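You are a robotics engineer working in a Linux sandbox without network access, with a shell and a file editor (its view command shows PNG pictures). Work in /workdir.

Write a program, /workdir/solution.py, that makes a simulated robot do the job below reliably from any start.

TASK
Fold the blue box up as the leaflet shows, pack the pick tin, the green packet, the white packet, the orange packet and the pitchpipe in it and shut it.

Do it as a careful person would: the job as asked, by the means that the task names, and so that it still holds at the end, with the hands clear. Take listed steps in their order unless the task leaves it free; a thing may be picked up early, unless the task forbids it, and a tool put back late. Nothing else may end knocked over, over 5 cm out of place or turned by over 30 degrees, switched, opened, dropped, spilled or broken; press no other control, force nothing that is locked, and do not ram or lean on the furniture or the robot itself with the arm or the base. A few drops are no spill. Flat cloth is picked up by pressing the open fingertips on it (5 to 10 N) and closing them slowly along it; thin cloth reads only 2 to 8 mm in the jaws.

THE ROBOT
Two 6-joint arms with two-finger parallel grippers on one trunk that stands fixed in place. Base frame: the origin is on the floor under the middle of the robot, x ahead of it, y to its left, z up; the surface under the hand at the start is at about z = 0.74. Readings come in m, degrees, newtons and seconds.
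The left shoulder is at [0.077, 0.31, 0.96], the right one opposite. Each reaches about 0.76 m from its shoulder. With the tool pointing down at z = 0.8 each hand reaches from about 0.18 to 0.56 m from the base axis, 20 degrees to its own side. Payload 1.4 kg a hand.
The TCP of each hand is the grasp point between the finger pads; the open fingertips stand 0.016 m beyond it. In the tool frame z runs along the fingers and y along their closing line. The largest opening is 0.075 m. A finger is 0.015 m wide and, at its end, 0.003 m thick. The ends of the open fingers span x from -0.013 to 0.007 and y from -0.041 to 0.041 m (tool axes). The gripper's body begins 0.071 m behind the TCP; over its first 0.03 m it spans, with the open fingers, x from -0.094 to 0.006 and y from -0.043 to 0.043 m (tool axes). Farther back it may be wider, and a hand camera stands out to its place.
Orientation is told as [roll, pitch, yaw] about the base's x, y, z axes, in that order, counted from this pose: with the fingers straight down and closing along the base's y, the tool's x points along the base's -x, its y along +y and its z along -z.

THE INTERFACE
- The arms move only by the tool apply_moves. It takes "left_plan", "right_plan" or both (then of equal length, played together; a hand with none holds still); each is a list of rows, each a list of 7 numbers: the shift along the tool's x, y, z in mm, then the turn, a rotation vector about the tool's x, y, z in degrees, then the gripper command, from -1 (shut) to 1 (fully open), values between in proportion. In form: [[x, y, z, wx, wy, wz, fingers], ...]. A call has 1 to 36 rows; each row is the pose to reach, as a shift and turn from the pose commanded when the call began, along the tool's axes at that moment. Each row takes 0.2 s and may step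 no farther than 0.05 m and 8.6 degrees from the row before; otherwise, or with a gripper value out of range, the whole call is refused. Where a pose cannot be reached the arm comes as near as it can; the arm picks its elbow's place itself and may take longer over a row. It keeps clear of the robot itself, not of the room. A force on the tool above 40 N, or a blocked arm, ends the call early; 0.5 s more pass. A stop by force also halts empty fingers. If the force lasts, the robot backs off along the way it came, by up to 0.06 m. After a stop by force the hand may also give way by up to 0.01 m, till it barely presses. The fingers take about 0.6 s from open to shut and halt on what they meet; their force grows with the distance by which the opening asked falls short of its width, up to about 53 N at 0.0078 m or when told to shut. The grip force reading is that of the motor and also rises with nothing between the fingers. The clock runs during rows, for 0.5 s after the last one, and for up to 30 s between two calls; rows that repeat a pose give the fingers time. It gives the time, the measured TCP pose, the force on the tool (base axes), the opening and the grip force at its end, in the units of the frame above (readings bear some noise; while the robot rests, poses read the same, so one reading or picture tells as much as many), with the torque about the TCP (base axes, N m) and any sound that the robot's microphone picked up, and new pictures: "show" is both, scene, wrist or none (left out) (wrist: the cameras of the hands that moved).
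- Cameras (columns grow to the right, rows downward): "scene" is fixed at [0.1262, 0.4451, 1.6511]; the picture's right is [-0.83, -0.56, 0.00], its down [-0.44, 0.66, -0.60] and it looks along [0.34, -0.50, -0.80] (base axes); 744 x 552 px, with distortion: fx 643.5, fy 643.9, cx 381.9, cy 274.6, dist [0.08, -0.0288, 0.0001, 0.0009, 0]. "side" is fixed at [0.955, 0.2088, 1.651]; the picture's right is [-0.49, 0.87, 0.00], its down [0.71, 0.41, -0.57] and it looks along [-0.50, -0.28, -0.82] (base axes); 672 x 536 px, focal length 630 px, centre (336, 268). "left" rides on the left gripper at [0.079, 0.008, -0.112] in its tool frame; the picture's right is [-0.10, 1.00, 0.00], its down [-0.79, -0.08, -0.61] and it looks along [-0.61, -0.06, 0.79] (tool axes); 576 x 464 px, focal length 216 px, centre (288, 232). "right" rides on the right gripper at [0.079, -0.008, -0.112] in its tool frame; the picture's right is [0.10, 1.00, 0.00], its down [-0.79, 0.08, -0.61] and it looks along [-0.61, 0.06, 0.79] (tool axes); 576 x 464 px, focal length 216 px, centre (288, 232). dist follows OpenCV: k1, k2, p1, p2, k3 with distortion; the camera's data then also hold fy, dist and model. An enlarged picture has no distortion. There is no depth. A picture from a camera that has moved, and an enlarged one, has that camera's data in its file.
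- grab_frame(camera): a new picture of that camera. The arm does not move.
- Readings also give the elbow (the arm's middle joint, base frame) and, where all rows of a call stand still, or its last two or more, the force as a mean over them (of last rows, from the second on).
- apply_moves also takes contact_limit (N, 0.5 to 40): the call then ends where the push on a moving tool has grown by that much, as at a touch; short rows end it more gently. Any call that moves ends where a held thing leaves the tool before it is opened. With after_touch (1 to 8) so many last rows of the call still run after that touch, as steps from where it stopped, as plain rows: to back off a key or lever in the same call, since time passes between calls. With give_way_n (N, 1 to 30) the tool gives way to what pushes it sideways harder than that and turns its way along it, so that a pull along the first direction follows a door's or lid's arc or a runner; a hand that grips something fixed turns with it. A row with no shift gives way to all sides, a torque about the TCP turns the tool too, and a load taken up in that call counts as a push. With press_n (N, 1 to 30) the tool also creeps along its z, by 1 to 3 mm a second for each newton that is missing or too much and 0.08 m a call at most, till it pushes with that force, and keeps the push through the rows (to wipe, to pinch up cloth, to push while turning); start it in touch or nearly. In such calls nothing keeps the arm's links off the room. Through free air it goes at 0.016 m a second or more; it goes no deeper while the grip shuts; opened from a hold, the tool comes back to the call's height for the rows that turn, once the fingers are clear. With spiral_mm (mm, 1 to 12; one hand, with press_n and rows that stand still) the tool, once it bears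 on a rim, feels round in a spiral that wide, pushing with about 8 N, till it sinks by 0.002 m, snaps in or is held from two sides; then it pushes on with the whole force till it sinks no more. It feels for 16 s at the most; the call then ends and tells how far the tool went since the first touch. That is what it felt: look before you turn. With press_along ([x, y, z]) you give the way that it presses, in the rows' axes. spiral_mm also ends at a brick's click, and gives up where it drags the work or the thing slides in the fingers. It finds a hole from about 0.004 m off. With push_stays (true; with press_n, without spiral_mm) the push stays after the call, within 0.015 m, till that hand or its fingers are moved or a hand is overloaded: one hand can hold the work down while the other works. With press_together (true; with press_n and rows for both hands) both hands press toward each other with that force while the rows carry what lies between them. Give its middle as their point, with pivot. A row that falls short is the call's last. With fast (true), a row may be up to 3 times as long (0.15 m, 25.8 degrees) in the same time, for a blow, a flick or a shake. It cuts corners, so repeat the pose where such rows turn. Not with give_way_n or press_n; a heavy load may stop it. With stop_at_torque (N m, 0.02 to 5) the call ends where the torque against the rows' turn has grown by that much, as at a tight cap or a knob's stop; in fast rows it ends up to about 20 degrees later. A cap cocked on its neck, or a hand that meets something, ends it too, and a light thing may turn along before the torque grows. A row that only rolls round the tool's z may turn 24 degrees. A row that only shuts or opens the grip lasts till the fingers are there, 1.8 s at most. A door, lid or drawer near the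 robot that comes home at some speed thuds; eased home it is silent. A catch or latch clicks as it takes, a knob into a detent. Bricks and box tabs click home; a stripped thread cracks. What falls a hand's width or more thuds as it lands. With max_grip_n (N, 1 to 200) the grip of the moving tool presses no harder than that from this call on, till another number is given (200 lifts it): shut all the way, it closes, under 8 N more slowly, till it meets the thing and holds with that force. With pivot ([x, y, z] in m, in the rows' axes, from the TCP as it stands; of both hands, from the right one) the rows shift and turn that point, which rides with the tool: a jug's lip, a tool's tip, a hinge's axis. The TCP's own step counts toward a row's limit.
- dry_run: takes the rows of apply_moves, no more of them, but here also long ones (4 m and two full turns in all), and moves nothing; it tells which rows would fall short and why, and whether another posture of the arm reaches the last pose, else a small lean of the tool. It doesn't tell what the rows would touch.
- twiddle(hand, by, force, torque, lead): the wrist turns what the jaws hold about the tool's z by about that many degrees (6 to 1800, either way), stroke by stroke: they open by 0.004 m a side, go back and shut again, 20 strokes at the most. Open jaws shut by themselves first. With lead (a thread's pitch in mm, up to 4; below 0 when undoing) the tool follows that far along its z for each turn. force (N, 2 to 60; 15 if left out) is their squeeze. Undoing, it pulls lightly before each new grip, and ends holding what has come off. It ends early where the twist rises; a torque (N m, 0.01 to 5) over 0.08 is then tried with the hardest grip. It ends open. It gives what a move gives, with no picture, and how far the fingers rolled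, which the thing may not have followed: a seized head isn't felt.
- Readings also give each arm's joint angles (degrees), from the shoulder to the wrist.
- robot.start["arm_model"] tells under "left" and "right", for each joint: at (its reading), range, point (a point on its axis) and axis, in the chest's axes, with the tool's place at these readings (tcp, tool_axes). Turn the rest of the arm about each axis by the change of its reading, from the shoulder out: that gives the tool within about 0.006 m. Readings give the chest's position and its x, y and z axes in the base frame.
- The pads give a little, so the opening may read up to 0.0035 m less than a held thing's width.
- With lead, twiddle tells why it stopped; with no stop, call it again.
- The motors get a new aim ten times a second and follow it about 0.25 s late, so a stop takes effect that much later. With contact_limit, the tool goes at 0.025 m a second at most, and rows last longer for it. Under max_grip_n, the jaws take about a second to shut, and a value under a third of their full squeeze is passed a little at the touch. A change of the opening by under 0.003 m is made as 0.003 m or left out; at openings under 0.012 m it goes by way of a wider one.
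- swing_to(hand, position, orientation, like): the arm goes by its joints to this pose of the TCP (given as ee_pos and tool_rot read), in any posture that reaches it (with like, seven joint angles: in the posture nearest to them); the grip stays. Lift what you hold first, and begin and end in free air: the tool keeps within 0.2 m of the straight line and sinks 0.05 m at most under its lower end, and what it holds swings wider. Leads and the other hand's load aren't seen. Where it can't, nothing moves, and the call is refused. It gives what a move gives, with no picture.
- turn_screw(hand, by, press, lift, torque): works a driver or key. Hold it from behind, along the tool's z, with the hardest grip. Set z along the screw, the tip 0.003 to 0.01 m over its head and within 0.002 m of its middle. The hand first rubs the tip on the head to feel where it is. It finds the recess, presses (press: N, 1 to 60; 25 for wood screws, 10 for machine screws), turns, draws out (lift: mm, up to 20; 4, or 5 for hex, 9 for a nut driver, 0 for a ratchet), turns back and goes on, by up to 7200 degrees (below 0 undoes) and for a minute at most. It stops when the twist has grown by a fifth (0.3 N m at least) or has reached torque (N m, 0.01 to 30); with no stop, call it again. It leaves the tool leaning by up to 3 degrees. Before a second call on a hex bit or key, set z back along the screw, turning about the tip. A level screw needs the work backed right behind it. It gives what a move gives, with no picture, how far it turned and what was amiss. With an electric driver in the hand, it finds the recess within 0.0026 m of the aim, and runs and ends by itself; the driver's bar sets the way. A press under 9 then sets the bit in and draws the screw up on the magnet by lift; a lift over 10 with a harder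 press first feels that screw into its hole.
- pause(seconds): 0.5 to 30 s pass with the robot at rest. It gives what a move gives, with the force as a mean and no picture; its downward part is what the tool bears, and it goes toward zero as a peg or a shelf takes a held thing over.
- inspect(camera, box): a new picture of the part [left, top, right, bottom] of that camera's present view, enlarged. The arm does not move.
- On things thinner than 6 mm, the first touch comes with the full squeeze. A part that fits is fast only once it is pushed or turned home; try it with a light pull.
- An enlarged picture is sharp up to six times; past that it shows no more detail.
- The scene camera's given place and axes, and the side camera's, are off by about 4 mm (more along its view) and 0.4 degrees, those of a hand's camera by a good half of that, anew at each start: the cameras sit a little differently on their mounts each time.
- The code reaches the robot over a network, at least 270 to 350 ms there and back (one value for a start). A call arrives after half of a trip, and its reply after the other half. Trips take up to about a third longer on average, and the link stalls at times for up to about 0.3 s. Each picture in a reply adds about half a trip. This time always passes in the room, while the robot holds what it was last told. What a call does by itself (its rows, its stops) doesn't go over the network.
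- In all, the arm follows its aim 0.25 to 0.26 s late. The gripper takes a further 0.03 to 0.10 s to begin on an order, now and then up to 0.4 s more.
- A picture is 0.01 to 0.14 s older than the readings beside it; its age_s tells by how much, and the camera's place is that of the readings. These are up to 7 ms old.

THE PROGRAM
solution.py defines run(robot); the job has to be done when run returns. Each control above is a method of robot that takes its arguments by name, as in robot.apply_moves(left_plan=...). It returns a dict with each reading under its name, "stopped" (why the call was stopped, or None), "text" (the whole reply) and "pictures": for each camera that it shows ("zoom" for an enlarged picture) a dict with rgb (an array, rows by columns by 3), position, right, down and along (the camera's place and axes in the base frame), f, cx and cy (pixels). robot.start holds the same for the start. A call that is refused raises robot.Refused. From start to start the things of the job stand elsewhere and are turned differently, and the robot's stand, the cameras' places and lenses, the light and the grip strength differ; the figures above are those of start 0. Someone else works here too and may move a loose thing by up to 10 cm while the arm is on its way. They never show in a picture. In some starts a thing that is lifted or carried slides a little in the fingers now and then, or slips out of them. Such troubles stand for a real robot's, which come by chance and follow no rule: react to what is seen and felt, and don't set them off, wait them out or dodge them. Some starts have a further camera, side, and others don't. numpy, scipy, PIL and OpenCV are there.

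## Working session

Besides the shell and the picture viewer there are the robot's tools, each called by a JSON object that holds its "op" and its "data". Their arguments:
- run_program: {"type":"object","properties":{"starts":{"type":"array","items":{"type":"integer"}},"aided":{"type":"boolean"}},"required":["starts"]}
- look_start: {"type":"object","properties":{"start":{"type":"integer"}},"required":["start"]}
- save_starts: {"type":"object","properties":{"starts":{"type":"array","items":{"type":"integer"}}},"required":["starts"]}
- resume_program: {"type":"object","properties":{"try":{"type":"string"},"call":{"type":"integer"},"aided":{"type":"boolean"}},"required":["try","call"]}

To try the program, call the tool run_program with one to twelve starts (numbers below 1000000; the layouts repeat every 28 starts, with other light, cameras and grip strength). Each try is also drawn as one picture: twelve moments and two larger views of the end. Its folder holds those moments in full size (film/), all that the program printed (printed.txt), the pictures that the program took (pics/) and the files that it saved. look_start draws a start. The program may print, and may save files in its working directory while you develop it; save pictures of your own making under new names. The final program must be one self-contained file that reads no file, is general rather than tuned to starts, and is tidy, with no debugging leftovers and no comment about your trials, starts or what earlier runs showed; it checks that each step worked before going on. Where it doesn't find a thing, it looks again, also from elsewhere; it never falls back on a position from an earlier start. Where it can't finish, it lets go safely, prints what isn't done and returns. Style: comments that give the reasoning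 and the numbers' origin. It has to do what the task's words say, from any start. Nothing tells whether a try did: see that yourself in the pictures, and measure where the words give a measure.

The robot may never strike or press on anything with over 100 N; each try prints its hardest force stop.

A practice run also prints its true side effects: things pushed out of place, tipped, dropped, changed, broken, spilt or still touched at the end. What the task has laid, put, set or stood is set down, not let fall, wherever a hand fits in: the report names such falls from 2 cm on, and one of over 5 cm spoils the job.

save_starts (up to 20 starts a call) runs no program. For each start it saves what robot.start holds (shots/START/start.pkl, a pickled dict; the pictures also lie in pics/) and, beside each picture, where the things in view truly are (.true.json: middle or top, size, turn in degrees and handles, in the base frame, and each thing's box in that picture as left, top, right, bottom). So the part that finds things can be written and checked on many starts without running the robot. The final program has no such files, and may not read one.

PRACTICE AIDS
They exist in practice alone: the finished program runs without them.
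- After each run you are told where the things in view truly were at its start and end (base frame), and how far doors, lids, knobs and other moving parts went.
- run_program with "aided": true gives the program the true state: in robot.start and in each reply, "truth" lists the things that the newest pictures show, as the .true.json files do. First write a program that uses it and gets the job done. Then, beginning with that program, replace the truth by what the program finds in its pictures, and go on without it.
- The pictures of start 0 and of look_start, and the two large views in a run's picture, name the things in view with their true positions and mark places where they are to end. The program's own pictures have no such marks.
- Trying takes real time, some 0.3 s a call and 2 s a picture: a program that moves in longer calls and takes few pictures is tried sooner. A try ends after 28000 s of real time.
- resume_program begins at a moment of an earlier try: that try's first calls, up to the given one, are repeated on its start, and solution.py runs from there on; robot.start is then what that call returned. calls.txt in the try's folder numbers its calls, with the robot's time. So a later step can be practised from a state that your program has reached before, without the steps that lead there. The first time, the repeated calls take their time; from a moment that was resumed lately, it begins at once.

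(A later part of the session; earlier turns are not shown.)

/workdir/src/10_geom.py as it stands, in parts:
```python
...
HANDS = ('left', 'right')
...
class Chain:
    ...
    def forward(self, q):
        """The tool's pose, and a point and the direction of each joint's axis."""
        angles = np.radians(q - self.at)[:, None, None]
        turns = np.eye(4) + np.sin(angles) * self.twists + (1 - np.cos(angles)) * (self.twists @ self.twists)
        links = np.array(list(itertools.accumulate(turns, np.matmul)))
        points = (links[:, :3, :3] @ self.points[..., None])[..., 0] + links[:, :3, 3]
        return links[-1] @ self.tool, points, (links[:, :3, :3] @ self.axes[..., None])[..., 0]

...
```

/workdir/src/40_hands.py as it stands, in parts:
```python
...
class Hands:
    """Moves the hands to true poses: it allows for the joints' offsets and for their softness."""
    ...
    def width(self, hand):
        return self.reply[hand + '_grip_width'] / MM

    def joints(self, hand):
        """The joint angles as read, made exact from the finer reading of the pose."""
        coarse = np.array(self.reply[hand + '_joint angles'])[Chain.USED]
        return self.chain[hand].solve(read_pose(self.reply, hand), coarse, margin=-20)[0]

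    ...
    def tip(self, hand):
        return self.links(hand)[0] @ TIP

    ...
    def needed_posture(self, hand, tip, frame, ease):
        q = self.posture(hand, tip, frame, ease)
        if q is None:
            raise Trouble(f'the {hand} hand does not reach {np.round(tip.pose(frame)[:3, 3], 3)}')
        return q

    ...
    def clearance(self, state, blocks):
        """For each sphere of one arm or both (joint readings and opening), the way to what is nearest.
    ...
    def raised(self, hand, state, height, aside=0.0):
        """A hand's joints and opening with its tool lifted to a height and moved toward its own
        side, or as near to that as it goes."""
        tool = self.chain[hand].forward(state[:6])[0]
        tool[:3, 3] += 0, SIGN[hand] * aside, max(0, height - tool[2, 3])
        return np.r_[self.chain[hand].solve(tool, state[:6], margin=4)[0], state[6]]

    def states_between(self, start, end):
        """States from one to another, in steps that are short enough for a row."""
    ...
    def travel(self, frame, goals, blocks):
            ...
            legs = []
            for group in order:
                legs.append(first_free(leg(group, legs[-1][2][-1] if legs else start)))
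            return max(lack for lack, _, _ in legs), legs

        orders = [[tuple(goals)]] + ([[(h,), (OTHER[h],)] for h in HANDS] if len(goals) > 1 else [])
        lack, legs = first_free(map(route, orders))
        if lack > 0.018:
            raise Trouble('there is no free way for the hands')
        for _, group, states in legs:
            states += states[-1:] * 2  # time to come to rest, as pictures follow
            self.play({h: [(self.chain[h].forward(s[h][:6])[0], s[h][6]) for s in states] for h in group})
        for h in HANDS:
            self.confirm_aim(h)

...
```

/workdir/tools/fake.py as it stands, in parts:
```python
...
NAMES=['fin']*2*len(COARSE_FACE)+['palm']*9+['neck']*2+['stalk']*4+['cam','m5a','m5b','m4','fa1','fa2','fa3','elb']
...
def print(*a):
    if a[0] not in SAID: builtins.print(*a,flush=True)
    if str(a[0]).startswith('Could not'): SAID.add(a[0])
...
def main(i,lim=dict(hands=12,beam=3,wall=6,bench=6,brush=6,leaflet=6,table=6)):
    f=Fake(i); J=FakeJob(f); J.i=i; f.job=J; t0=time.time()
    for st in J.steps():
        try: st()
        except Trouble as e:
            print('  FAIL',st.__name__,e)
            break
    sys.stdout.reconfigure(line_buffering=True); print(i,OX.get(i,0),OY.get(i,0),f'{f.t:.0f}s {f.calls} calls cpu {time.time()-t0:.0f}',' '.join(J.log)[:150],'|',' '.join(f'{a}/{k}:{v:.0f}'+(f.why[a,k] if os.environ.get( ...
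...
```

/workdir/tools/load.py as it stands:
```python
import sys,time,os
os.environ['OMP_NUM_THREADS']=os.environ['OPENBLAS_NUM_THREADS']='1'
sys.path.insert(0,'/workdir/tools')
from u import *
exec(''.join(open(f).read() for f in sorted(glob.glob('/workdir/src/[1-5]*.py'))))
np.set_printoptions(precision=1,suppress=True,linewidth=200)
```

```bash
cd /workdir && cat src/50_place.py
```

```text
# --------------------------------------------------------------------------- the workplace

# What stands around the table, as blocks in the frame at its front right corner (m), measured in
# views from above and made 8 mm larger for the error of that frame.
ROOM = [((0, 0, -0.05), (0.8, 0.7, -0.005)),  # the table itself, which the tips may come close to
        ((-0.1, -0.2, -0.7), (1, 0, 1)),  # the wall
        ((0.03, 0.715, -0.7), (1, 1.5, 0.115)),  # the bench
        ((0.137, 0.67, 0.105), (0.193, 0.97, 0.195)),  # the brush that overhangs the bench
        ((0.53, 0.1, 0), (0.8, 0.65, 0.3))]  # the leaflet
# Where the fingers come down beside the flat blank, for its sides and for the lid's wings.
LANES = {'side': rectangle(-20, 45, -165, 165) * MM, 'wing': rectangle(95, 155, -165, 165) * MM}
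# Where the flat blank is pressed to drag it: on its ears. A larger panel would spread the push,
# and with it the table's friction, so widely that the fingers slip when they turn the blank.
PRESS_POINTS = np.array([(x, y, CARD + 2) for x in (-96, 93) for y in (-109, 109)])
# How a thing is taken: the tip stands in `frame`, which lies under the thing's middle, and `rim`
# holds points around the thing's underside in that frame.
Grip = collections.namedtuple('Grip', 'hand tip frame rim')


def distance_map(plan, outlines):
    """For each cell of a plan, how far it is from the nearest outline (m)."""
    return cv2.distanceTransform(np.uint8(plan.draw(outlines) < 0.3), cv2.DIST_L2, 5) * plan.cell


class Workplace:
    """What is known of the table, the box and the things, and the moves that all steps share."""

    def __init__(self, robot):
        self.hands = Hands(robot)
        self.eyes = Eyes(robot, self.hands)
        self.table = self.box = None
        # Out to the left, an arm is out of the fixed cameras' way wherever they hang.
        self.parked = {'left': Tip((100, 540, 995), yaw=50), 'right': Tip((260, -270, 1000), yaw=25)}
        self.station = None  # the frame at which the box is to lie for the present step
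        self.doubts = {}  # for each crease that has been worked since the last look: its range
        self.places = {}  # the frames of the things
        self.laid, self.packed = set(), set()  # which of them have been put in the box, and are done with

    def move_box(self, box):
        """Note where the box is, and with it what has been put in."""
        for thing in self.laid & self.places.keys():
            self.places[thing] = box.frame @ inverse(self.box.frame) @ self.places[thing]
        self.box = box

    # ---- moving

    def blocks(self, without=None):
        return ([(self.table, *block) for block in ROOM] + self.box.blocks()
                + [thing.block(frame) for thing, frame in self.places.items() if thing != without])

    def go(self, step=30, turn=8, dwell=0.0, grip=None, holding=False, frame=None, **ways):
        self.hands.go(self.box.frame if frame is None else frame, ways, step, turn, dwell, grip, holding)

    def travel(self, frame=None, **goals):
        self.hands.travel(self.box.frame if frame is None else frame, goals, self.blocks())

    def travel_alone(self, frame=None, **goals):
        """Travel, and park a hand that has no goal where it is out of the way and of the picture."""
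        frame = self.box.frame if frame is None else frame
        self.travel(frame, **{h: goals.get(h) or self.parked[h].but(carry=inverse(frame)) for h in HANDS})

    def approach(self, **goals):
        """Bring the hands over their work, and see that nothing has been moved meanwhile."""
        before = self.box.frame
        self.travel_alone(**goals)
        if self.look() and self.things_on(self.work_area()) or self.misplaced(0.7):
            raise Trouble('something has been moved')
        if gap(before, self.box.frame)[0] > 0.008:
            self.travel(**goals)

    def bear(self, frame, tips, force):
        """Press shut fingers on the flat card, and learn from it how high they truly are."""
        self.go(frame=frame, step=10, **{h: [tip.shifted(0, 0, 14), tip, tip.pressing(force)]
                                         for h, tip in tips.items()})
        for hand in tips:
            self.eyes.feel(hand, TABLE + CARD * MM)

    def let_go(self):
        """Open the jaws a little where they are, and take the hands up."""
        for hand in HANDS:
            with contextlib.suppress(Trouble):
                self.hands.grip(hand, min(OPEN, self.hands.width(hand) + 16))
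        self.hands.rise(TABLE + 0.2)

    def until(self, what, done, attempt, tries=5):
        """Repeat an attempt until the pictures show that it has worked."""
        for _ in range(tries):
            if done():
                return
            try:
                self.settle()
                attempt()
            except Trouble as trouble:
                print(f'Could not {what} ({trouble}); looking again.')
                self.let_go()
            self.look(step_back=True)
        if not done():
            raise Trouble(f'could not {what}')

    # ---- looking

    def angle(self, crease):
        return self.box.angles.get(crease, 0.0)

    def expect(self, creases):
        """Note what a move should do to some creases: (likely, least, most) for each."""
        for name, (likely, *span) in creases.items():
            self.box, self.doubts[name] = creased(self.box, name, likely), span

    def over_blank(self):
        """A frame at the flat blank's middle, or as near to it as the hands reach."""
        middle = apply(self.box.frame, [0.058, 0, 0])
        return on_table(min(middle[0], 0.5), middle[1], heading(self.table))

    def tour(self):
        """Views of the blank from postures like those of the work, spread over each joint's range."""
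        views, frame = self.eyes.views(()), self.over_blank()
        for (x, y, z), (nod, tilt), yaw, aside in (((-140, 150, 170), (12, 0), -25, 0),
                                                   ((-190, 112, 75), (-3, 8), -80, 0),
                                                   ((-70, 110, 75), (-12, 25), -35, -60),
                                                   ((40, 130, 90), (-28, 15), 0, 0),
                                                   ((-110, 140, 100), (0, 10), 15, -50),
                                                   ((-50, 70, 80), (-15, 20), -10, 90)):
            tips = {h: Tip((x, s * y + aside, z), (nod, s * tilt), s * yaw) for h, s in SIGN.items()}
            if not all(self.has_room(h, [(tip, frame)], 0.015, ease=45) for h, tip in tips.items()):
                continue
            try:
                self.travel(frame, **tips)
            except Trouble:
                continue  # the other views are enough
            views += [self.eyes.view(hand) for hand in HANDS]
        return views + self.eyes.views(())

    def survey(self):
        """Find the table, the blank and the things, and learn the errors of cameras and joints."""
        for hands in ((), ['right'], HANDS):
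            self.hands.rise(1.04)
            self.hands.travel(np.eye(4), self.parked, [])
            views = self.eyes.views(hands)
            self.table = find_table(views)
            self.box = find_box(views, Box(on_table(0.45, 0), {}), 0.35, 180)
            views = self.tour()
            self.eyes.forget()
            self.box = self.eyes.fit(views, self.box, {}, (25, 18, 12, 8, 5, 3, 2), learn=True)
            # Had the blank been moved meanwhile, the views before and after would not both agree.
            if all(met > 0.7 * n - 20 for n, met in (agreement([v], self.box) for v in views)):
                break
        else:
            raise Trouble('could not find the flat blue box')
        self.table = find_table(views)
        # The right hand parks as near to the wall as it may, which leaves the left one most room.
        self.parked['right'] = self.parked['right'].shifted(0, min(0, self.table[1, 3] / MM + 435), 0)
        for thing in THINGS:
            self.find(thing, views, least=0.8)
        tips = {h: Tip((-25, s * 62, CARD + 2), (-18, s * 16)) for h, s in SIGN.items()}
        frame = self.over_blank()
        if self.reach_for_box(tips, frame):
            self.bear(frame, tips, 14)
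            self.bear(frame, tips, 6)
            self.go(frame=frame, **{h: [tip.shifted(0, 0, 60)] for h, tip in tips.items()})

    def look(self, step_back=False):
        """Bring the box's place and creases up to date, if need be also from other places. Tells
        whether one of the things has been moved."""
        def fits(box, share):
            in_view, met = agreement(views, box)
            return met > max(60, share * in_view)

        for x, y, z in ((0, 0, 0), (-60, 170, 170), (-110, 120, 220)):
            if z and step_back:
                self.travel(**{h: Tip((x, s * y, z), yaw=-s * 35) for h, s in SIGN.items()})
            views = self.eyes.views([h for h in HANDS if z or self.hands.tip(h)[2, 3] < 0.98])
            box = self.eyes.track(views, self.box, self.doubts)
            if not fits(box, 0.65):
                box = self.eyes.track(views, find_box(views, self.box, 0.15, 45), self.doubts)
            if fits(box, 0.65):
                break
        else:
            raise Trouble('the box is not to be seen as it should be')
        if fits(box, 0.8):
            box = self.eyes.fit(views, box, {n: 3 for n, a in box.angles.items() if a > 3}, (4, 2), learn=True)
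        self.move_box(box)
        self.doubts = {}
        return any([self.has_moved(thing, views) for thing in list(self.places) if thing not in self.packed])

    def ground(self, points):
        """The height at which something would lie at these points; nan beside the table's top."""
        height = np.where(self.on_top(points), TABLE, np.nan)
        for name, t in self.box.poses().items():
            if t[2, 2] > 0.9:
                local = apply(inverse(t), points)
                rise = (CARD * MM - local[..., 2]) / t[2, 2]
                over = inside(PANELS[name].outline, local[..., :2] + rise[..., None] * t[2, :2])
                height = np.where(over, points[..., 2] + rise, height)
        return height

    def on_top(self, points, margin=0.0):
        """Which points lie on the table, this far within its edges and short of the leaflet."""
        x, y = np.moveaxis(apply(inverse(self.table), points)[..., :2], -1, 0)
        return (x > margin) & (x < 0.52 - margin) & (y > margin) & (y < 0.71 - margin)

    def find(self, thing, views, span=None, close=False, least=0.55):
        """Seek a thing within `span` of where it was, or else all over the table. In full view it
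        scores 0.83 to 0.95; a corner of an arm scores under 0.5, one of the leaflet up to 0.77."""
        middle = self.places[thing][:3, 3] if span else apply(self.table, [0.26, 0.35, 0])
        frame = find_thing(views, thing, middle, span or 0.45, self.ground, close, least)
        if frame is None:
            return False
        # Its two ends look alike, so it is taken to have turned the shorter way.
        before = heading(self.places.get(thing, frame))
        turn = 0 if thing.round else wrap(heading(frame) - before, 180)
        self.places[thing] = pose(frame[:3, 3], rot_z(before + turn))
        return True

    def has_moved(self, thing, views):
        """Whether a thing is found elsewhere, after a picture has shown bare wood in its place. Views
        flatter than 37 degrees don't count: their errors are drawn out far along the table."""
        before = self.places[thing]
        views = [v for v in views if v.joints is None or unit(v.pose[:3, 3] - before[:3, 3])[2] > 0.6]
        core = apply(before, thing.footprint(-8) + [0, 0, thing.size[2] * MM])[None]
        if (max(sample(view.shows('wood'), view.project(core)).mean() for view in views) < 0.5
                or fit_thing(views, thing, before[:3, 3], 0.008, [heading(before)])[1].max() > 0.6):
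            return False
        return self.find(thing, views, 0.13) and gap(before, self.places[thing])[0] > 0.015

    def locate(self, thing, hand, look_in=True):
        """Look at a thing from where the hand is; if it is not there, look all over the table."""
        if thing in self.places:
            views = self.look_in(hand) if self.in_box(thing) and look_in else self.eyes.views([hand])
            if any(self.find(thing, views, span, close=True) for span in (0.01, 0.15)):
                return
        views = self.look_in(hand)
        for x, y, yaw, least in ((0.1, 0.16, -20, 0.8), (0.08, 0.2, 15, 0.8), (0.22, 0.17, 0, 0.6)):
            self.travel(self.table, **{h: Tip((x / MM, (0.35 + s * y) / MM, 190), (5, 0), s * yaw)
                                       for h, s in SIGN.items()})
            views += self.eyes.views(HANDS)
            if self.find(thing, views, close=True, least=least):
                return
        raise Trouble(f'the {thing.name} is not to be seen')

    def look_in(self, hand):
        """Views with a hand's camera right above the box's floor, where no wall hides anything."""
        self.travel_alone(**{hand: Tip((28, SIGN[hand] * 8, 88), (5, SIGN[hand] * 5), width=OPEN)})
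        for _ in range(3):
            views = self.eyes.views([hand])
            box = self.eyes.track(views, self.box, {})
            in_view, met = agreement(views[-1:], box)
            if met > 0.4 * in_view:  # else the hand was not quite where it was read
                self.move_box(box)
                break
        return views

    # ---- moving the things

    def has_room(self, hand, tips, margin, without=None, ease=0):
        """Whether a hand reaches all these (tip, frame) with this much room, while the other is parked."""
        blocks, other = self.blocks(without), OTHER[hand]
        parked = {other: np.r_[self.hands.needed_posture(other, self.parked[other], np.eye(4), 0), 0]}
        for tip, frame in tips:
            q = self.hands.posture(hand, tip, frame, ease)
            if q is None or self.hands.clearance({hand: np.r_[q, tip.width], **parked}, blocks).min() < margin:
                return False
        return True

    def grips(self, thing, frame, turns, leans):
        """The ways to take a thing that lies at this frame, with the hand turned and leaning so."""
        hands = sorted(HANDS, key=lambda h: np.linalg.norm(self.hands.chain[h].points[0] - frame[:3, 3]))
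        for turn, hand, lean in itertools.product(turns, hands, leans):
            across, start = thing.size[abs(wrap(turn, 180)) < 45], frame @ pose(axes=rot_z(turn))
            width = min(across + 18 + abs(wrap(turn, 90)), OPEN)
            # The lowest corner of the fingers stays 4 mm off the table.
            tip = Tip((0, 0, 4 + np.abs(np.sin(np.radians(lean))) @ (6, width / 2)), lean, 0, width)
            if self.has_room(hand, [(tip, start), (tip.shifted(0, 0, 50), start)], 0.004, thing):
                yield Grip(hand, tip, start, thing.footprint() @ rot_z(turn))

    def lift_for(self, thing, grip, end):
        """How high a thing has to be lifted (mm) to take the grip's frame to `end`: a little, or
        over the box's walls. None if the hand can't do it."""
        hand, tip, start, rim = grip
        down = tip.but(width=tip.width - 10).shifted(0, 0, 2)
        if gap(start, end)[1] > 120 or not self.has_room(hand, [(down, end)], -0.001, thing):
            return None
        frames = [blend(end, start, k / 12) for k in range(13)]
        for lift in (15, 26, 57):
            underside = np.vstack([apply(frame, rim + [0, 0, (lift + 4) * MM]) for frame in frames])
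            way = [(down.shifted(0, 0, max(50, lift + 15)), end)]
            way += [(down.shifted(0, 0, lift), frame) for frame in frames]
            if (distances(self.blocks(thing), np.insert(underside, 3, 0, axis=1)).min() > 0.009
                    and self.has_room(hand, way, 0.005, thing)):
                return lift
        return None

    def carry(self, thing, grip, end, lift):
        """Take a thing and set it down with the grip's frame at `end`. Nothing is taken where a
        closer look shows it elsewhere."""
        hand, tip, start, _ = grip
        before = self.places[thing]
        self.travel_alone(start, **{hand: tip.shifted(0, 0, 50)})
        self.locate(thing, hand, look_in=False)
        shift, turn = gap(before, self.places[thing])
        if shift > 0.012 or turn > 15:
            return
        start = self.places[thing] @ inverse(before) @ start
        self.travel_alone(start, **{hand: tip.shifted(0, 0, 40)})
        self.go(frame=start, step=15, dwell=0.2, **{hand: [tip]})
        self.hands.grip(hand, 0, 25)
        across = self.hands.width(hand)
        if not 10 < across < tip.width - 5:
            raise Trouble(f'the jaws did not close on the {thing.name}')
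        held = tip.but(width=across, squeeze=True)
        try:
            self.go(frame=start, step=20, holding=True, **{hand: [held.shifted(0, 0, lift)]})
            self.go(frame=end, step=25, holding=True, **{hand: [held.shifted(0, 0, lift)]})
        except Slipped:
            raise
        except Trouble as trouble:
            print(f'The {thing.name} is put back ({trouble}).')
            end = start
            self.go(frame=end, step=20, holding=True, **{hand: [held.shifted(0, 0, lift)]})
        self.places[thing] = end @ inverse(start) @ self.places[thing]
        self.go(frame=end, step=12, dwell=0.2, holding=True, **{hand: [held.shifted(0, 0, 8), held.pressing(2)]})
        self.hands.opening[hand] = across + 8
        free = tip.but(width=across + 8)
        self.go(frame=end, dwell=0.4, grip=200, **{hand: [free]})
        self.go(frame=end, step=15, **{hand: [free.shifted(0, 0, 20), free.shifted(0, 0, max(50, lift + 15))]})
        self.locate(thing, hand)

    def extent(self, thing):
        """The low and the high corner of a thing in the box's frame (mm)."""
        rim = apply(inverse(self.box.frame) @ self.places[thing], thing.footprint())[:, :2] / MM
        return np.array([rim.min(0), rim.max(0)])

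    def in_box(self, thing, slack=14.0):
        """Whether a thing lies within the free part of the floor, or at most this far (mm) beyond it."""
        low, high = self.extent(thing) - FREE_FLOOR
        return max(*-low, high[0] - 5, high[1]) < slack  # the back ears give way by 5 mm

    def free_spots(self, thing, keep_out, near):
        """The 25 points next to `near` that leave a thing 20 mm clear of `keep_out` and the others."""
        plan = Plan(self.places[thing][:3, 3], 0.3, 0.005)
        radius = np.linalg.norm(thing.footprint(), axis=1).max()
        others = [apply(frame, t.footprint()) for t, frame in self.places.items() if t != thing]
        good = self.on_top(plan.points, 0.065) & (distance_map(plan, others + keep_out) > radius + 0.02)
        spots = plan.points[::4, ::4][good[::4, ::4]]
        return spots[np.argsort(np.linalg.norm(spots - near, axis=1))[:25]]

    def shift_thing(self, thing, goals):
        """Move a thing to the first of these frames that a hand can take it to. The pads also hold
        it when they meet its faces 30 degrees askew, which helps in tight places."""
        here, goals = self.places[thing], list(itertools.islice(goals, 16))
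        turns = [0, 180, 90, 270] + [k + skew for skew in (15, -15, 30, -30) for k in (0, 180)]
        for tilt in (0, -9, 9):
            leans = [(nod, tilt) for nod in (-18, -8, -28, -38, -48, 5, 18)]
            for grip, goal in ((grip, goal) for grip in self.grips(thing, here, turns, leans) for goal in goals):
                end = goal @ inverse(here) @ grip.frame
                if lift := self.lift_for(thing, grip, end):
                    self.carry(thing, grip, end, lift)
                    return True
        return False

    def things_on(self, outlines):
        """The things outside the box that lie within 8 mm of these outlines."""
        def touches(thing, frame):
            plan = Plan(frame[:3, 3], 0.06, 0.002)
            return (plan.draw([apply(frame, thing.footprint(8))]) * plan.draw(outlines)).max() > 0.5

        return [t for t, frame in self.places.items() if not self.in_box(t) and touches(t, frame)]

    def make_room(self, keep_out):
        for _ in range(3):
            for thing in self.things_on(keep_out):
                here = self.places[thing]
                spots = self.free_spots(thing, keep_out, here[:3, 3])
                self.shift_thing(thing, (pose(spot, here[:3, :3]) for spot in spots))

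    # ---- moving the box

    def nodded(self, hand, tip, end):
        """The tip, nodded just enough for the hand to follow the box to this frame, or None."""
        def follows(tip, frame):
            return (self.hands.posture(hand, tip, frame) is not None
                    and self.has_room(hand, [(tip.shifted(0, 0, 40), frame)], 0.005))

        for nod in (*range(-10, -52, -8), 4):
            tip = tip.but(lean=(rot_z(tip.yaw) @ [nod, 0, 0])[:2])
            if all(follows(tip, blend(self.box.frame, end, share)) for share in (0, 1, 0.5)):
                return tip
        return None

    def reach_for_box(self, tips, frame=None):
        """Bring hands over the box. Tells whether all is still where it was."""
        before = self.box.frame
        self.travel_alone(frame, **{h: tip.shifted(0, 0, 55) for h, tip in tips.items()})
        return not self.look() and gap(before, self.box.frame)[0] < 0.012

    def drag(self, end):
        """Press on the flat blank with both hands and take it along: the fingers grip card (0.75)
        better than the table does (0.55). That friction holds the soft arms back, so each pulls by
        about as much, and aims ahead by what it still lags. Before the fingers lift, their aims
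        are brought back to where they are."""
        def lag(hand):
            return (tips[hand].place - apply(inverse(end), self.hands.tip(hand)[:3, 3]) / MM)[:2]

        def at_most(vector, limit):
            return vector * limit / max(limit, np.linalg.norm(vector))

        def presser(hand, point):
            x, y, _ = point - apply(inverse(halfway), self.hands.chain[hand].points[0]) / MM
            return self.nodded(hand, Tip(point, yaw=math.degrees(math.atan2(y, x))), end)

        def awkwardness(pair):  # the hands like to be side by side, and near to the robot
            left, right = apply(halfway, np.array(pair) * MM)
            return unit(right - left)[1] + max(left[0], right[0])

        halfway = blend(self.box.frame, end, 0.5)
        for pair in sorted(itertools.permutations(PRESS_POINTS, 2), key=awkwardness)[:5]:
            tips = {hand: presser(hand, point) for hand, point in zip(HANDS, pair)}
            if all(tips.values()):
                break
        else:
            raise Trouble('the hands do not reach the blank')
        if not self.reach_for_box(tips):
            return
        self.bear(self.box.frame, tips, 12)
        back, self.box = inverse(end) @ self.box.frame, Box(end, self.box.angles)
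        pull, ahead = {h: at_most(lag(h), 5.5) for h in HANDS}, {h: np.zeros(2) for h in HANDS}
        self.go(**{h: [tip.but(carry=back).pressing(12, pull[h])] for h, tip in tips.items()})
        for _ in range(3):
            self.go(step=15, turn=5, **{h: [tip.shifted(*ahead[h], 0).pressing(12, pull[h])]
                                        for h, tip in tips.items()})
            if all(np.linalg.norm(lag(h)) < 3 for h in HANDS):
                break
            ahead = {h: at_most(ahead[h] + lag(h), 15) for h in HANDS}
        tips = {h: tip.shifted(*-lag(h), 0) for h, tip in tips.items()}
        self.go(**{h: [tip.pressing(12), tip, tip.shifted(0, 0, 8), tip.shifted(0, 0, 70)]
                   for h, tip in tips.items()})

    def tow(self, end):
        """Pinch a standing side and lead the box over the table by it."""
        for hand in HANDS[::-1]:
            pinch = self.nodded(hand, Tip((0, SIGN[hand] * 90, 18), width=44), end)
            if pinch and self.angle(hand + ' side') > 55:
                break
        else:
            raise Trouble('no hand reaches a side of the box')
        if not self.reach_for_box({hand: pinch}):
            return
        shut = pinch.but(width=0).shifted(0, -SIGN[hand] * 3.5, 0)
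        self.go(step=15, dwell=0.4, **{hand: [pinch, shut]})
        self.move_box(Box(end, self.box.angles))
        self.go(step=15, turn=5, dwell=0.4, holding=True, **{hand: [shut.shifted(0, 0, 1)]})
        self.go(**{hand: [pinch, pinch.shifted(0, 0, 55)]})

    def misplaced(self, strictness=1.0):
        shift, turn = gap(self.box.frame, self.station)
        closing = self.angle('lid') > 20  # then no hand can get at a side, so it is left where it is
        return not closing and max(shift / 0.022, turn / 8) * strictness > 1

    def settle(self):
        """Bring the box to its station, and the things out of its way."""
        strictness = 1.0
        for stroke in range(9):
            if not self.misplaced(strictness):
                self.make_room(self.work_area())
                return
            strictness = 2.0 if stroke < 4 else 1.1
            # It is turned about a point near the blank's middle, where it sweeps least table.
            pivot = pose((0.05, 0, 0))
            start, goal = self.box.frame @ pivot, self.station @ pivot
            strokes = math.ceil(gap(start, goal)[1] / 50 + 0.01)
            way = [blend(start, goal, k / (10 * strokes)) @ inverse(pivot) for k in range(10 * strokes + 1)]
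            self.make_room([o for frame in way for o in Box(frame, self.box.angles).outlines()]
                           + self.work_area())
            standing = max(self.angle(h + ' side') for h in HANDS) > 55
            (self.tow if standing else self.drag)(way[10])
            self.look(step_back=True)
        raise Trouble('the box does not come to its place')

    def work_area(self):
        """The part of the table that the box and the fingers need at the station."""
        outlines = Box(self.station, self.box.angles).outlines()
        return outlines + [apply(self.station, lane) for panel, lane in LANES.items()
                           if min(self.angle(f'{h} {panel}') for h in HANDS) < 60]
```

```bash
cd /workdir && sed -n 236,266p src/60_job.py; cat tools/fakeall.sh; cat tools/fake.py; cat src/90_dev.py
```

```text
            self.go(dwell=1.2, grip=force, right=[astride])
            if self.hands.width('right') < 10.5:  # three layers of card
                break
        if self.hands.width('right') > 15:
            raise Trouble('the inner wall has not come down')
        free, top = pinch.but(width=30), Tip((-66, 47, 50), (6, 30))
        self.go(left=[free.shifted(0, 0, 1), free.shifted(0, 0, 65), top.shifted(20, 20, 25), top.shifted(0, 0, 9)])
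        self.go(step=4, dwell=1.2, left=[top, top.pressing(25)])
        self.hands.grip('right', 20)
        astride = Tip((-68.5, -50, 10), (0, -18), 90, 40)
        self.go(dwell=1, right=[astride, astride.shifted(0, -20, 70)])
        self.go(left=[top.shifted(0, 0, 8), top.shifted(0, 40, 45)])

    # ---- 6 and 7: the back wall, the flap and the wings

    def crease_back(self):
        self.until('crease the back wall', lambda: self.angle('back') > 28 and self.angle('floor') < 8,
                   self.roll_tray)

    def roll_tray(self):
        """The back wall lies flat between the floor and the lid, out of any finger's reach. So the
        tray is taken by its right side and stood on that wall, which makes the same fold. It is
        then put down nearer to the robot, where the hands reach the lid."""
        def about_crease(tilt, back=0.0, lift=1.0):
            return pose((-back * MM, 0, lift * MM)) @ turn_about(PANELS['floor'].point, (0, 1, 0), tilt)

        tilt = self.angle('floor') if self.angle('floor') > 8 else 0.0
        pinch = Tip((22, -86.5, 13), (-50, 0), carry=about_crease(tilt, lift=0))
        self.approach(right=pinch.but(width=30).shifted(0, 0, 70))
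        self.go(right=[pinch.but(width=30).shifted(0, 0, 4)])
        self.go(step=8, dwell=0.4, right=[pinch.but(width=16), pinch.but(width=8), pinch])
#!/bin/bash
cd /workdir; (timeout 500 python3 tools/fake.py "${1:-[0,1,2,3,4,5,6,7,8,9,10,11,13]}" > /tmp/f1.txt 2>&1 & timeout 500 python3 tools/fake.py "${2:-list(range(14,20))+list(range(21,28))}" > /tmp/f2.txt 2>&1; wait); cat /tmp/f1.txt /tmp/f2.txt | sed 's/ calls.*cpu//' | cut -c1-420
"""kinematic stand-in: runs the whole job with perfect sight; reports reach and clearance"""
exec(open('/workdir/tools/load.py').read().replace('[1-5]','[1-6]'))
OX={2:.05,3:.05,23:.05,26:.05,1:-.05,9:-.05,14:-.05,17:-.05,27:-.05}
OY={**{i:-.05 for i in(1,2,9,11,14,15,25,26)},**{i:-.1 for i in (7,8,13,27)}}
def table(i): i%=28; return on_table(.24+OX.get(i,0),-.435+OY.get(i,0)) if i!=20 else on_table(.55,-.14,44.5)
NAMES=['fin']*2*len(COARSE_FACE)+['palm']*9+['neck']*2+['stalk']*4+['cam','m5a','m5b','m4','fa1','fa2','fa3','elb']
class Fake:
    class Refused(Exception): pass
    def __init__(s,i):
        s.st=pickle.load(open(f'/workdir/shots/{i}/start.pkl','rb')); s.ch={h:Chain(s.st,h) for h in HANDS}
        s.T={h:read_pose(s.st,h) for h in HANDS}; s.q={h:np.array(s.st[h+'_joint angles'])[Chain.USED] for h in HANDS}; s.w={h:75 for h in HANDS}
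        s.t=0; s.job=None; s.held={}; s.start=s.reply(); s.m={}; s.why=collections.defaultdict(str); s.calls=0
    def reply(s):
        r=dict(s.st); r.update(stopped=None,text='click click',clock=s.t)
        for h in HANDS:
            r[h+'_ee_pos']=s.T[h][:3,3]; r[h+'_tool_rot']=Rotation.from_matrix(s.T[h][:3,:3]@TOOL_DOWN).as_euler('xyz',degrees=True)
            q=np.zeros(7); q[Chain.USED]=s.q[h]; r[h+'_joint angles']=q; r[h+'_grip_width']=max(s.w[h],s.held.get(h,0))*MM
        return r
    def note(s,k,v,why=''):
        f=sys._getframe(); names=[]
        while f: names.append(f.f_code.co_name); f=f.f_back
        names=[n for n in names if n not in('note','np2','check','apply_moves','play','go','<lambda>','until','attempt','<module>','main','hold','approach','grip','travel_alone')]
        names+=['end','end']; key=(names[1]+'*' if names[0]=='travel' and names[1]!='travel' else names[2]+'*' if names[0]=='travel' else names[0],k)
        s.why[key]=why if v<s.m.get(key,999) else s.why[key]; s.m[key]=min(s.m.get(key,999),v)
    def check(s):
        J=s.job
        if J is None or J.table is None: return
        B={h:J.hands.body(h,s.q[h],s.w[h]) for h in HANDS}; A=np.vstack(list(B.values())); l,r=B.values()
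        g=between(l,r); i,j=np.unravel_index(g.argmin(),g.shape); s.note('hands',g.min()*1000-15,NAMES[i]+'-'+NAMES[j]+str([np.round(apply(inverse(J.box.frame),s.T[h][:3,3])*1000).astype(int).tolist() for h in HANDS]).replace(' ',''))
        s.note('beam',distances([BEAM],A).min()*1000)
        for n,b in zip(('wall','bench','brush','leaflet'),ROOM[1:]): d=distances([(J.table,*b)],A); s.note(n,d.min()*1000,NAMES[d.argmin()%len(l)]+'lr'[d.argmin()//len(l)]+str(s.calls)+str(np.int32(s.T['left'][:3,3]*1000)))
        s.note('table',distances([(J.table,*ROOM[0])],A[A[:,3]>0.0115]).min()*1000+5)
    def apply_moves(s,**kw):
        T0=dict(s.T); n=len(kw.get('left_plan') or kw['right_plan']); s.calls+=1
        for k in range(n):
            ch=False
            for h in HANDS:
                if h+'_plan' in kw:
                    r=kw[h+'_plan'][k]; T=T0[h]@pose(np.array(r[:3])*MM,rot_vec(r[3:6])); g=gap(T,s.T[h])
                    assert g[0]<0.05 and g[1]<8.6,g
                    s.T[h]=T; s.w[h]=(r[6]+1)*37.5; q0=s.q[h]; s.q[h],ok=s.ch[h].solve(T,s.q[h],0)
                    if not ok: s.note('joint '+h,-1)
                    if 'max_grip_n' in kw: s.held[h]={15:66,200:0,12:9,24:9}.get(kw['max_grip_n'],getattr(s,'across',0))
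                    ch|=g[0]>1e-5 or g[1]>1e-3
            if ch: s.check()
        s.t+=n*.2+.9
        return s.reply()
class FakeJob(Job):
    def look(s,step_back=False): s.doubts={}; s.nlooks=getattr(s,'nlooks',0)+1
    def locate(s,thing,hand,look_in=True): look_in and s.in_box(thing) and s.travel_alone(**{hand: Tip((28, SIGN[hand] * 8, 88), (5, SIGN[hand] * 5), width=OPEN)})
    def carry(s,thing,grip,end,height): s.hands.robot.across=min(np.ptp(grip.rim[:,1])*1000,grip.tip.width-8); s.log.append(f'^{height}'); return super().carry(thing,grip,end,height)
    def shift_thing(s,thing,spots):
        if len(s.log)>22: raise Trouble('loop')
        a=s.places[thing]; ok=super().shift_thing(thing,spots); s.log.append(f'{thing.name[:2]}:{gap(a,s.places[thing])[0]*1000:.0f}' if ok else thing.name[:2]+':NO'); return ok
    def survey(s):
        s.hands.rise(1.04); s.hands.travel(np.eye(4), s.parked, [BEAM]); t=truth(s.i); s.log=[]
        s.table=table(s.i); s.parked['right']=s.parked['right'].shifted(0,min(0,s.table[1,3]*1000+435),0); b=t['blue box']; s.box=Box(on_table(*b['centre'][:2],b['yaw']+90),{})
        s.eyes.views=lambda h:[]; s.eyes.view=lambda h:None; s.eyes.feel=lambda *a:0; s.log.append(f'T{len(s.tour())}')
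        s.places={th:on_table(*t[th.name]['centre'][:2],t[th.name]['yaw']) for th in THINGS}
        tips = {h: Tip((-25, k * 62, CARD + 2), (-18, k * 16)) for h, k in SIGN.items()}; f=s.over_blank(); s.reach_for_box(tips,f); s.bear(f,tips,14); s.go(frame=f, **{h: [tip.shifted(0, 0, 60)] for h, tip in tips.items()})
_np=Hands.needed_posture
def np2(s,hand,tip,frame,ease):
    if ease==12 and s.posture(hand,tip,frame) is None: s.robot.note('ease '+hand,-next((e for e in (2,4,6,8,10,12) if s.posture(hand,tip,frame,e) is not None),99))
    return _np(s,hand,tip,frame,ease)
Hands.needed_posture=np2
import builtins
def print(*a):
    if a[0] not in SAID: builtins.print(*a,flush=True)
    if str(a[0]).startswith('Could not'): SAID.add(a[0])
SAID=set()
def main(i,lim=dict(hands=12,beam=3,wall=6,bench=6,brush=6,leaflet=6,table=6)):
    f=Fake(i); J=FakeJob(f); J.i=i; f.job=J; t0=time.time()
    for st in J.steps():
        try: st()
        except Trouble as e:
            print('  FAIL',st.__name__,e)
            break
    sys.stdout.reconfigure(line_buffering=True); print(i,OX.get(i,0),OY.get(i,0),f'{f.t:.0f}s {f.calls} calls cpu {time.time()-t0:.0f}',' '.join(J.log)[:150],'|',' '.join(f'{a}/{k}:{v:.0f}'+(f.why[a,k] if os.environ.get('WHY') else '') for (a,k),v in f.m.items() if v<lim.get(k,-3)))
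if __name__=='__main__':
    for i in eval(sys.argv[1]): main(i)


# ---- dev only
import pickle,time,os,sys,glob,traceback
np.set_printoptions(suppress=True,linewidth=200,precision=1); cv2.setNumThreads(1)
NOSIDE=lambda k:k%2; STOP=None; CHEAT=False; ZOOM=True
TRUE={'left side':'left side','right side':'right side','left front ear':'left front ear','right front ear':'right front ear','left back ear':'left back ear','right back ear':'right back ear','front wall':'front','wall top':'top','inner wall':'inner','back wall':'back','lid':'lid','lid flap':'flap','left lid wing':'left wing','right lid wing':'right wing'}
def ab(n): return ''.join(w[0] for w in n.split()) if ' ' in n else n
def caller():
    f=sys._getframe(2); skip=('go','play','travel','travel_alone','approach','<lambda>','hold','bear','grip','dplay','dlook','g','look','attempt','views','view','<listcomp>')
    while f.f_code.co_name in skip: f=f.f_back
    return f'{f.f_code.co_name}:{f.f_lineno}'
class Tap:
    def __init__(s,robot): s.r=robot; s.start=dict(robot.start); s.Refused=robot.Refused; s.n=0; s.seen={}; s.truth={}; s.pics=[]; s.job=None; s.take(robot.start)
    def take(s,r):
        ch=''
        for t in r.get('truth',[]):
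            s.truth[t['name']]=t
            if 'now' in t and t['name'][9:] in TRUE:
                k=TRUE[t['name'][9:]]
                if abs(t['now']-s.seen.get(k,0))>=1.5: ch+=f" {ab(k)}:{t['now']:.0f}"; s.seen[k]=t['now']
        return ch
    def box(s):
        b=s.truth.get('blue box'); return b and on_table(*b['centre'][:2],b['yaw']+90)
    def __getattr__(s,k):
        f=getattr(s.r,k)
        def g(**kw):
            r=f(**kw); s.n+=1; ch=s.take(r); J=s.job
            if k=='grab_frame': s.pics.append((kw['camera'],{**J.hands.reply,**r}))
            elif k=='swing_to': LOG.write(f">> {s.n} RESYNC {kw['hand']} {caller()}\n")
            elif k=='apply_moves' and J.box is not None:
                o=''; H=J.hands; H.reply=r; B=J.box.frame
                for h in HANDS:
                    p=(inverse(B)@H.tip(h))[:3,3]*1000
                    if p[2]<125 and (h+'_plan' in kw or ch): o+=f" {h[0]}({p[0]:.0f},{p[1]:.0f},{p[2]:.0f})w{H.width(h):.0f}F{tuple(int(round(x)) for x in B[:3,:3].T@r[h+'_ft_force'])}".replace(', ',',')
                if s.box() is not None:
                    b=s.truth['blue box']; c=apply(inverse(B),b['centre'])*1000-s.bias; o+=f" box({c[0]:.0f},{c[1]:.0f},{c[2]:.0f}){wrap(b['yaw']+90-heading(B)):.0f}/{b.get('tilt')}"
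                x=' '.join(l[:100] for l in r['text'].split('\n') if 'heard' in l or 'stopped' in l or 'reach' in l)
                LOG.write(f"{s.n} {caller()}{o}{ch} {x}\n"); LOG.flush()
            return r
        return g
    bias=np.zeros(3)
def small(r):
    r=dict(r); r['pictures']={c:{**p,'rgb':cv2.imencode('.png',np.asarray(p['rgb']))[1]} for c,p in r['pictures'].items()}; r.pop('arm_model',0); return r
def dump(J,tag,**more):
    T=J.hands.robot; T.k=getattr(T,'_k',0) if '_k' in T.__dict__ else 0; T._k=T.k+1
    pickle.dump(dict(tag=tag,pics=[(c,small(r)) for c,r in T.pics],mount=J.eyes.errors,cov=J.eyes.covariance,offset=J.hands.offset,truth=dict(T.truth),seen=dict(T.seen),model=MODEL,**more),open(f'look{T.n:03d}.pkl','wb')); T.pics=[]
class DevJob(Job):
    def look(s,step_back=False):
        T=s.hands.robot; T.pics=[]; prior=(s.box.frame,dict(s.box.angles)); doubts=dict(s.doubts); tag=caller(); t0=time.process_time(); views=[]
        ok=False; v0=s.eyes.views
        def keep(h):
            views[:]=v0(h); return list(views)
        s.eyes.views=keep
        try: r=super().look(step_back); ok=True; return r
        finally:
            s.eyes.views=v0; views=views if ok else []
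            o=f'{T.n} LOOK {tag} {len(T.pics)}p {time.process_time()-t0:.1f}s {"/".join(str(int(x)) for x in agreement(views,s.box)) if views else "FAILED"}'
            if T.box() is not None:
                e=inverse(s.box.frame)@T.box(); o+=f' e({e[0,3]*1000-T.bias[0]:.0f},{e[1,3]*1000-T.bias[1]:.0f}){heading(e):.1f}'
            if s.station is not None: e=inverse(s.station)@s.box.frame; o+=f' s({e[0,3]*1000:.0f},{e[1,3]*1000:.0f}){heading(e):.0f}'
            o+=''.join(f' {ab(k)}:{s.angle(k):.0f}'+(f'({T.seen.get(k,0):.0f})' if T.truth else '') for k in PANELS if k in doubts or (T.truth and abs(s.angle(k)-T.seen.get(k,0))>6))
            LOG.write(o+'\n'); LOG.flush(); dump(s,tag,prior=prior,doubts=doubts,result=(s.box.frame,dict(s.box.angles)))
            if CHEAT and T.truth: s.box=s.box.folded({k:T.seen[k] for k in doubts if k in T.seen})
    def has_moved(s,thing,views):
        a=s.places[thing]; r=super().has_moved(thing,views)
        if s.places[thing] is not a: LOG.write(f'>> refound {gap(a,s.places[thing])[0]*1000:.0f}{s.errors([thing])}\n')
        return r
    def errors(s,things):
        T=s.hands.robot; o=''
        for th in things:
            t=T.truth.get(th.name); f=s.places.get(th)
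            if f is None: o+=f' {th.name[:5]}:--'
            elif t: e=(np.array(t['centre'])-f[:3,3]-s.box.frame[:3,:3]@T.bias/1000)*1000; o+=f" {th.name[:5]}:({e[0]:.0f},{e[1]:.0f}){0 if th.round else wrap(heading(f)-t['yaw'],180):.0f}"
        return o
    def locate(s,thing,hand,**k):
        T=s.hands.robot; T.pics=[]; tag=caller(); old=s.places.get(thing)
        try: super().locate(thing,hand,**k)
        finally:
            LOG.write(f"{T.n} LOCATE {tag} {len(T.pics)}p{s.errors([thing])} moved {0 if old is None or thing not in s.places else gap(old,s.places[thing])[0]*1000:.0f}\n"); dump(s,tag,thing=thing.name,old=old,table=s.table,result=(s.box.frame,dict(s.box.angles)))
    def survey(s):
        T=s.hands.robot
        try: super().survey()
        finally:
            if T.box() is not None and s.box: e=inverse(s.box.frame)@T.box(); T.bias=np.r_[e[:2,3]*1000,0]
            LOG.write(f'SURVEY table {s.table[:2,3]*1000} {heading(s.table):.1f} box {s.box.frame[:2,3]*1000} {heading(s.box.frame):.0f} bias {T.bias[:2]}{s.errors(THINGS)} off {s.hands.offset} m {[s.eyes.errors[h][:3] for h in HANDS]}\n'.replace('array',''))
    def tour(s):
        v=super().tour(); dump(s,'survey',table=s.table,result=(s.box.frame,{})); return v
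def state(J):
    T=J.hands.robot
    return dict(aim=J.hands.aim,opening=J.hands.opening,errors=J.eyes.errors,cov=J.eyes.covariance,fixed=J.eyes.fixed,table=J.table,box=(J.box.frame,J.box.angles),station=J.station,doubts=J.doubts,
        places={t.name:f for t,f in J.places.items()},packed=[t.name for t in J.packed],parked=J.parked['right'].place,seen=T.seen,truth=T.truth,bias=T.bias,n=T.n,model=MODEL,clock=J.hands.reply['clock'],ee=J.hands.reply['right_ee_pos'])
def run(robot):
    global LOG,MODEL
    LOG=open('log.txt','w'); T=Tap(robot); first=0; S=None
    if robot.start['clock']>1:
        for f in sorted(glob.glob('/workdir/runs/*/state_*.pkl'))[::-1]:
            if abs(float(f.split('_')[-1][:-4])-robot.start['clock'])<8:
                S=pickle.load(open(f,'rb'))
                if np.abs(np.array(S['ee'])-robot.start['right_ee_pos']).max()<.003: break
                S=None
        T.start.update({k:v for k,v in S['model'].items() if k not in T.start}); T.start.setdefault('pictures',{})
    MODEL={k:T.start[k] for k in('arm_model','chest position','chest axes')}
    J=T.job=DevJob(T)
    if not S and NOSIDE(round(robot.start['right_ee_pos'][0]*1e4)): J.eyes.fixed=['scene']; J.eyes.forget(); LOG.write('>> NOSIDE\n')
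    if S:
        H=J.hands; H.aim,H.opening=S['aim'],S['opening']; J.eyes.errors,J.eyes.covariance,J.eyes.fixed=S['errors'],S['cov'],S['fixed']; H.offset={h:J.eyes.errors[h,'joints'] for h in HANDS}; J.table,J.station,J.doubts=S['table'],S['station'],S['doubts']; J.box=Box(*S['box'])
        N={t.name:t for t in THINGS}; J.places={N[k]:f for k,f in S['places'].items()}; J.packed={N[k] for k in S['packed']}; J.laid=set(J.packed); J.parked['right']=J.parked['right'].but(place=S.get('parked',(260,-270,1000))); T.seen,T.truth,T.bias,T.n=S['seen'],S['truth'],S['bias'],S['n']; first=S['next']
    say=lambda *a:(LOG.write('>> '+' '.join(map(str,a))+'\n'),LOG.flush())
    globals()['print']=say; t0=time.time(); res='done'
    for k,step in list(enumerate(J.steps()))[first:]:
        try: step()
        except Trouble as e: res=f'NOT DONE {step.__name__}: {e}'; say(res); J.let_go(); break
        except Exception: res='CRASH '+step.__name__; say(res,traceback.format_exc()); break
        say('END',step.__name__,'call',T.n,f"t={J.hands.reply['clock']:.0f} real={time.time()-t0:.0f} cpu={time.process_time():.0f}")
        pickle.dump({**state(J),'next':k+1},open(f"state_{T.n}_{J.hands.reply['clock']:.2f}.pkl",'wb'))
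        if step.__name__==STOP: break
    sys.stdout.write(res+'\n')
```

```bash
cd /workdir && cat > /tmp/dbg.py <<'EOF'
import sys
sys.argv=['x']
src=open('/workdir/tools/fake.py').read().replace("if __name__=='__main__':","if 0:")
exec(src)
_tr=Hands.travel
def tr(s,frame,goals,blocks):
    try: return _tr(s,frame,goals,blocks)
    except Trouble as e:
        if 'free way' in str(e):
            start = {h: np.r_[s.joints(h), s.width(h)] for h in HANDS}
            end = {**start, **{h: np.r_[s.needed_posture(h, tip, frame, 45), tip.width] for h, tip in goals.items()}}
            for n,st in (('start',start),('end',end)):
                c=s.clearance(st,blocks); builtins.print(n,{h:(np.round(st[h]).tolist(),np.round(s.chain[h].forward(st[h][:6])[0][:3,3],3).tolist()) for h in HANDS},c.min(),NAMES[c.argmin()%len(NAMES)])
            for h in HANDS:
                for height,aside in ((0, 0), (0.87, 0), (0.93, 0), (0.85, 0.1), (1.02, 0), (0.93, 0.12)):
                    state=start; states=[state]
                    for ends, *detour in ((start, height, aside), (end, height, aside), (end, 0, 0)):
                        via = {**state, h: s.raised(h, ends[h], *detour)}
                        states += s.states_between(states[-1], via)
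                    cs=[s.clearance(x,blocks) for x in states]; k=int(np.argmin([c.min() for c in cs])); c=cs[k]
                    builtins.print(h,height,aside,k,len(states),round(c.min()*1000),NAMES[c.argmin()%len(NAMES)],'lr'[c.argmin()//len(NAMES)],np.round(s.chain[h].forward(states[k][h][:6])[0][:3,3],3))
            sys.exit()
        raise
Hands.travel=tr
main(0)
EOF
timeout 300 python3 /tmp/dbg.py
```

```text
start {'left': ([-76.0, 2.0, 95.0, 82.0, 90.0, -26.0, 0.0], [0.1, 0.54, 1.01]), 'right': ([24.0, 13.0, 124.0, 25.0, 100.0, 28.0, 24.0], [0.359, -0.173, 0.837])} 0.03349029391298168 fin
end {'left': ([55.0, 44.0, 75.0, 52.0, 101.0, 29.0, 60.0], [0.323, -0.063, 0.837]), 'right': ([23.0, 45.0, 61.0, 56.0, 91.0, -64.0, 72.0], [0.554, -0.14, 0.905])} 0.02342136520301984 fin
left 0 0 29 30 -46 m5b l [ 0.3 -0.1  0.8]
left 0.87 0 29 30 -46 m5b l [ 0.3 -0.1  0.8]
left 0.93 0 31 32 -46 m5b l [ 0.3 -0.1  0.8]
left 0.85 0.1 31 32 -46 m5b l [ 0.3 -0.1  0.8]
left 1.02 0 34 35 -46 m5b l [ 0.3 -0.1  0.8]
left 0.93 0.12 34 35 -46 m5b l [ 0.3 -0.1  0.8]
right 0 0 12 14 20 fin r [ 0.5 -0.1  0.9]
right 0.87 0 14 15 23 fin r [ 0.6 -0.1  0.9]
right 0.93 0 17 18 23 fin r [ 0.6 -0.1  0.9]
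right 0.85 0.1 19 20 23 fin r [ 0.6 -0.1  0.9]
right 1.02 0 21 22 23 fin r [ 0.6 -0.1  0.9]
right 0.93 0.12 22 23 23 fin r [ 0.6 -0.1  0.9]
```

```bash
cd /workdir && sed -i 's/state=start; states=\[state\]/state={**start,OTHER[h]:end[OTHER[h]]}; states=[state]/' /tmp/dbg.py && timeout 300 python3 /tmp/dbg.py | tail -12
```

```text
left 0 0 16 30 -20 fin l [0.4 0.3 0.9]
left 0.87 0 17 30 -9 fin l [0.4 0.3 0.9]
left 0.93 0 28 32 -37 m5b l [ 0.3 -0.1  0.9]
left 0.85 0.1 16 32 -22 fin l [0.4 0.4 0.9]
left 1.02 0 30 35 -59 m5b l [ 0.3 -0.1  1. ]
left 0.93 0.12 22 35 1 fin l [0.4 0.3 1. ]
right 0 0 1 14 -54 m5b l [ 0.4 -0.2  0.8]
right 0.87 0 0 15 -46 m5b l [ 0.4 -0.2  0.8]
right 0.93 0 5 18 -61 m5b l [ 0.4 -0.2  0.9]
right 0.85 0.1 0 20 -46 m5b l [ 0.4 -0.2  0.8]
right 1.02 0 3 22 -58 m5b l [ 0.4 -0.2  0.9]
right 0.93 0.12 0 23 -46 m5b l [ 0.4 -0.2  0.8]
```

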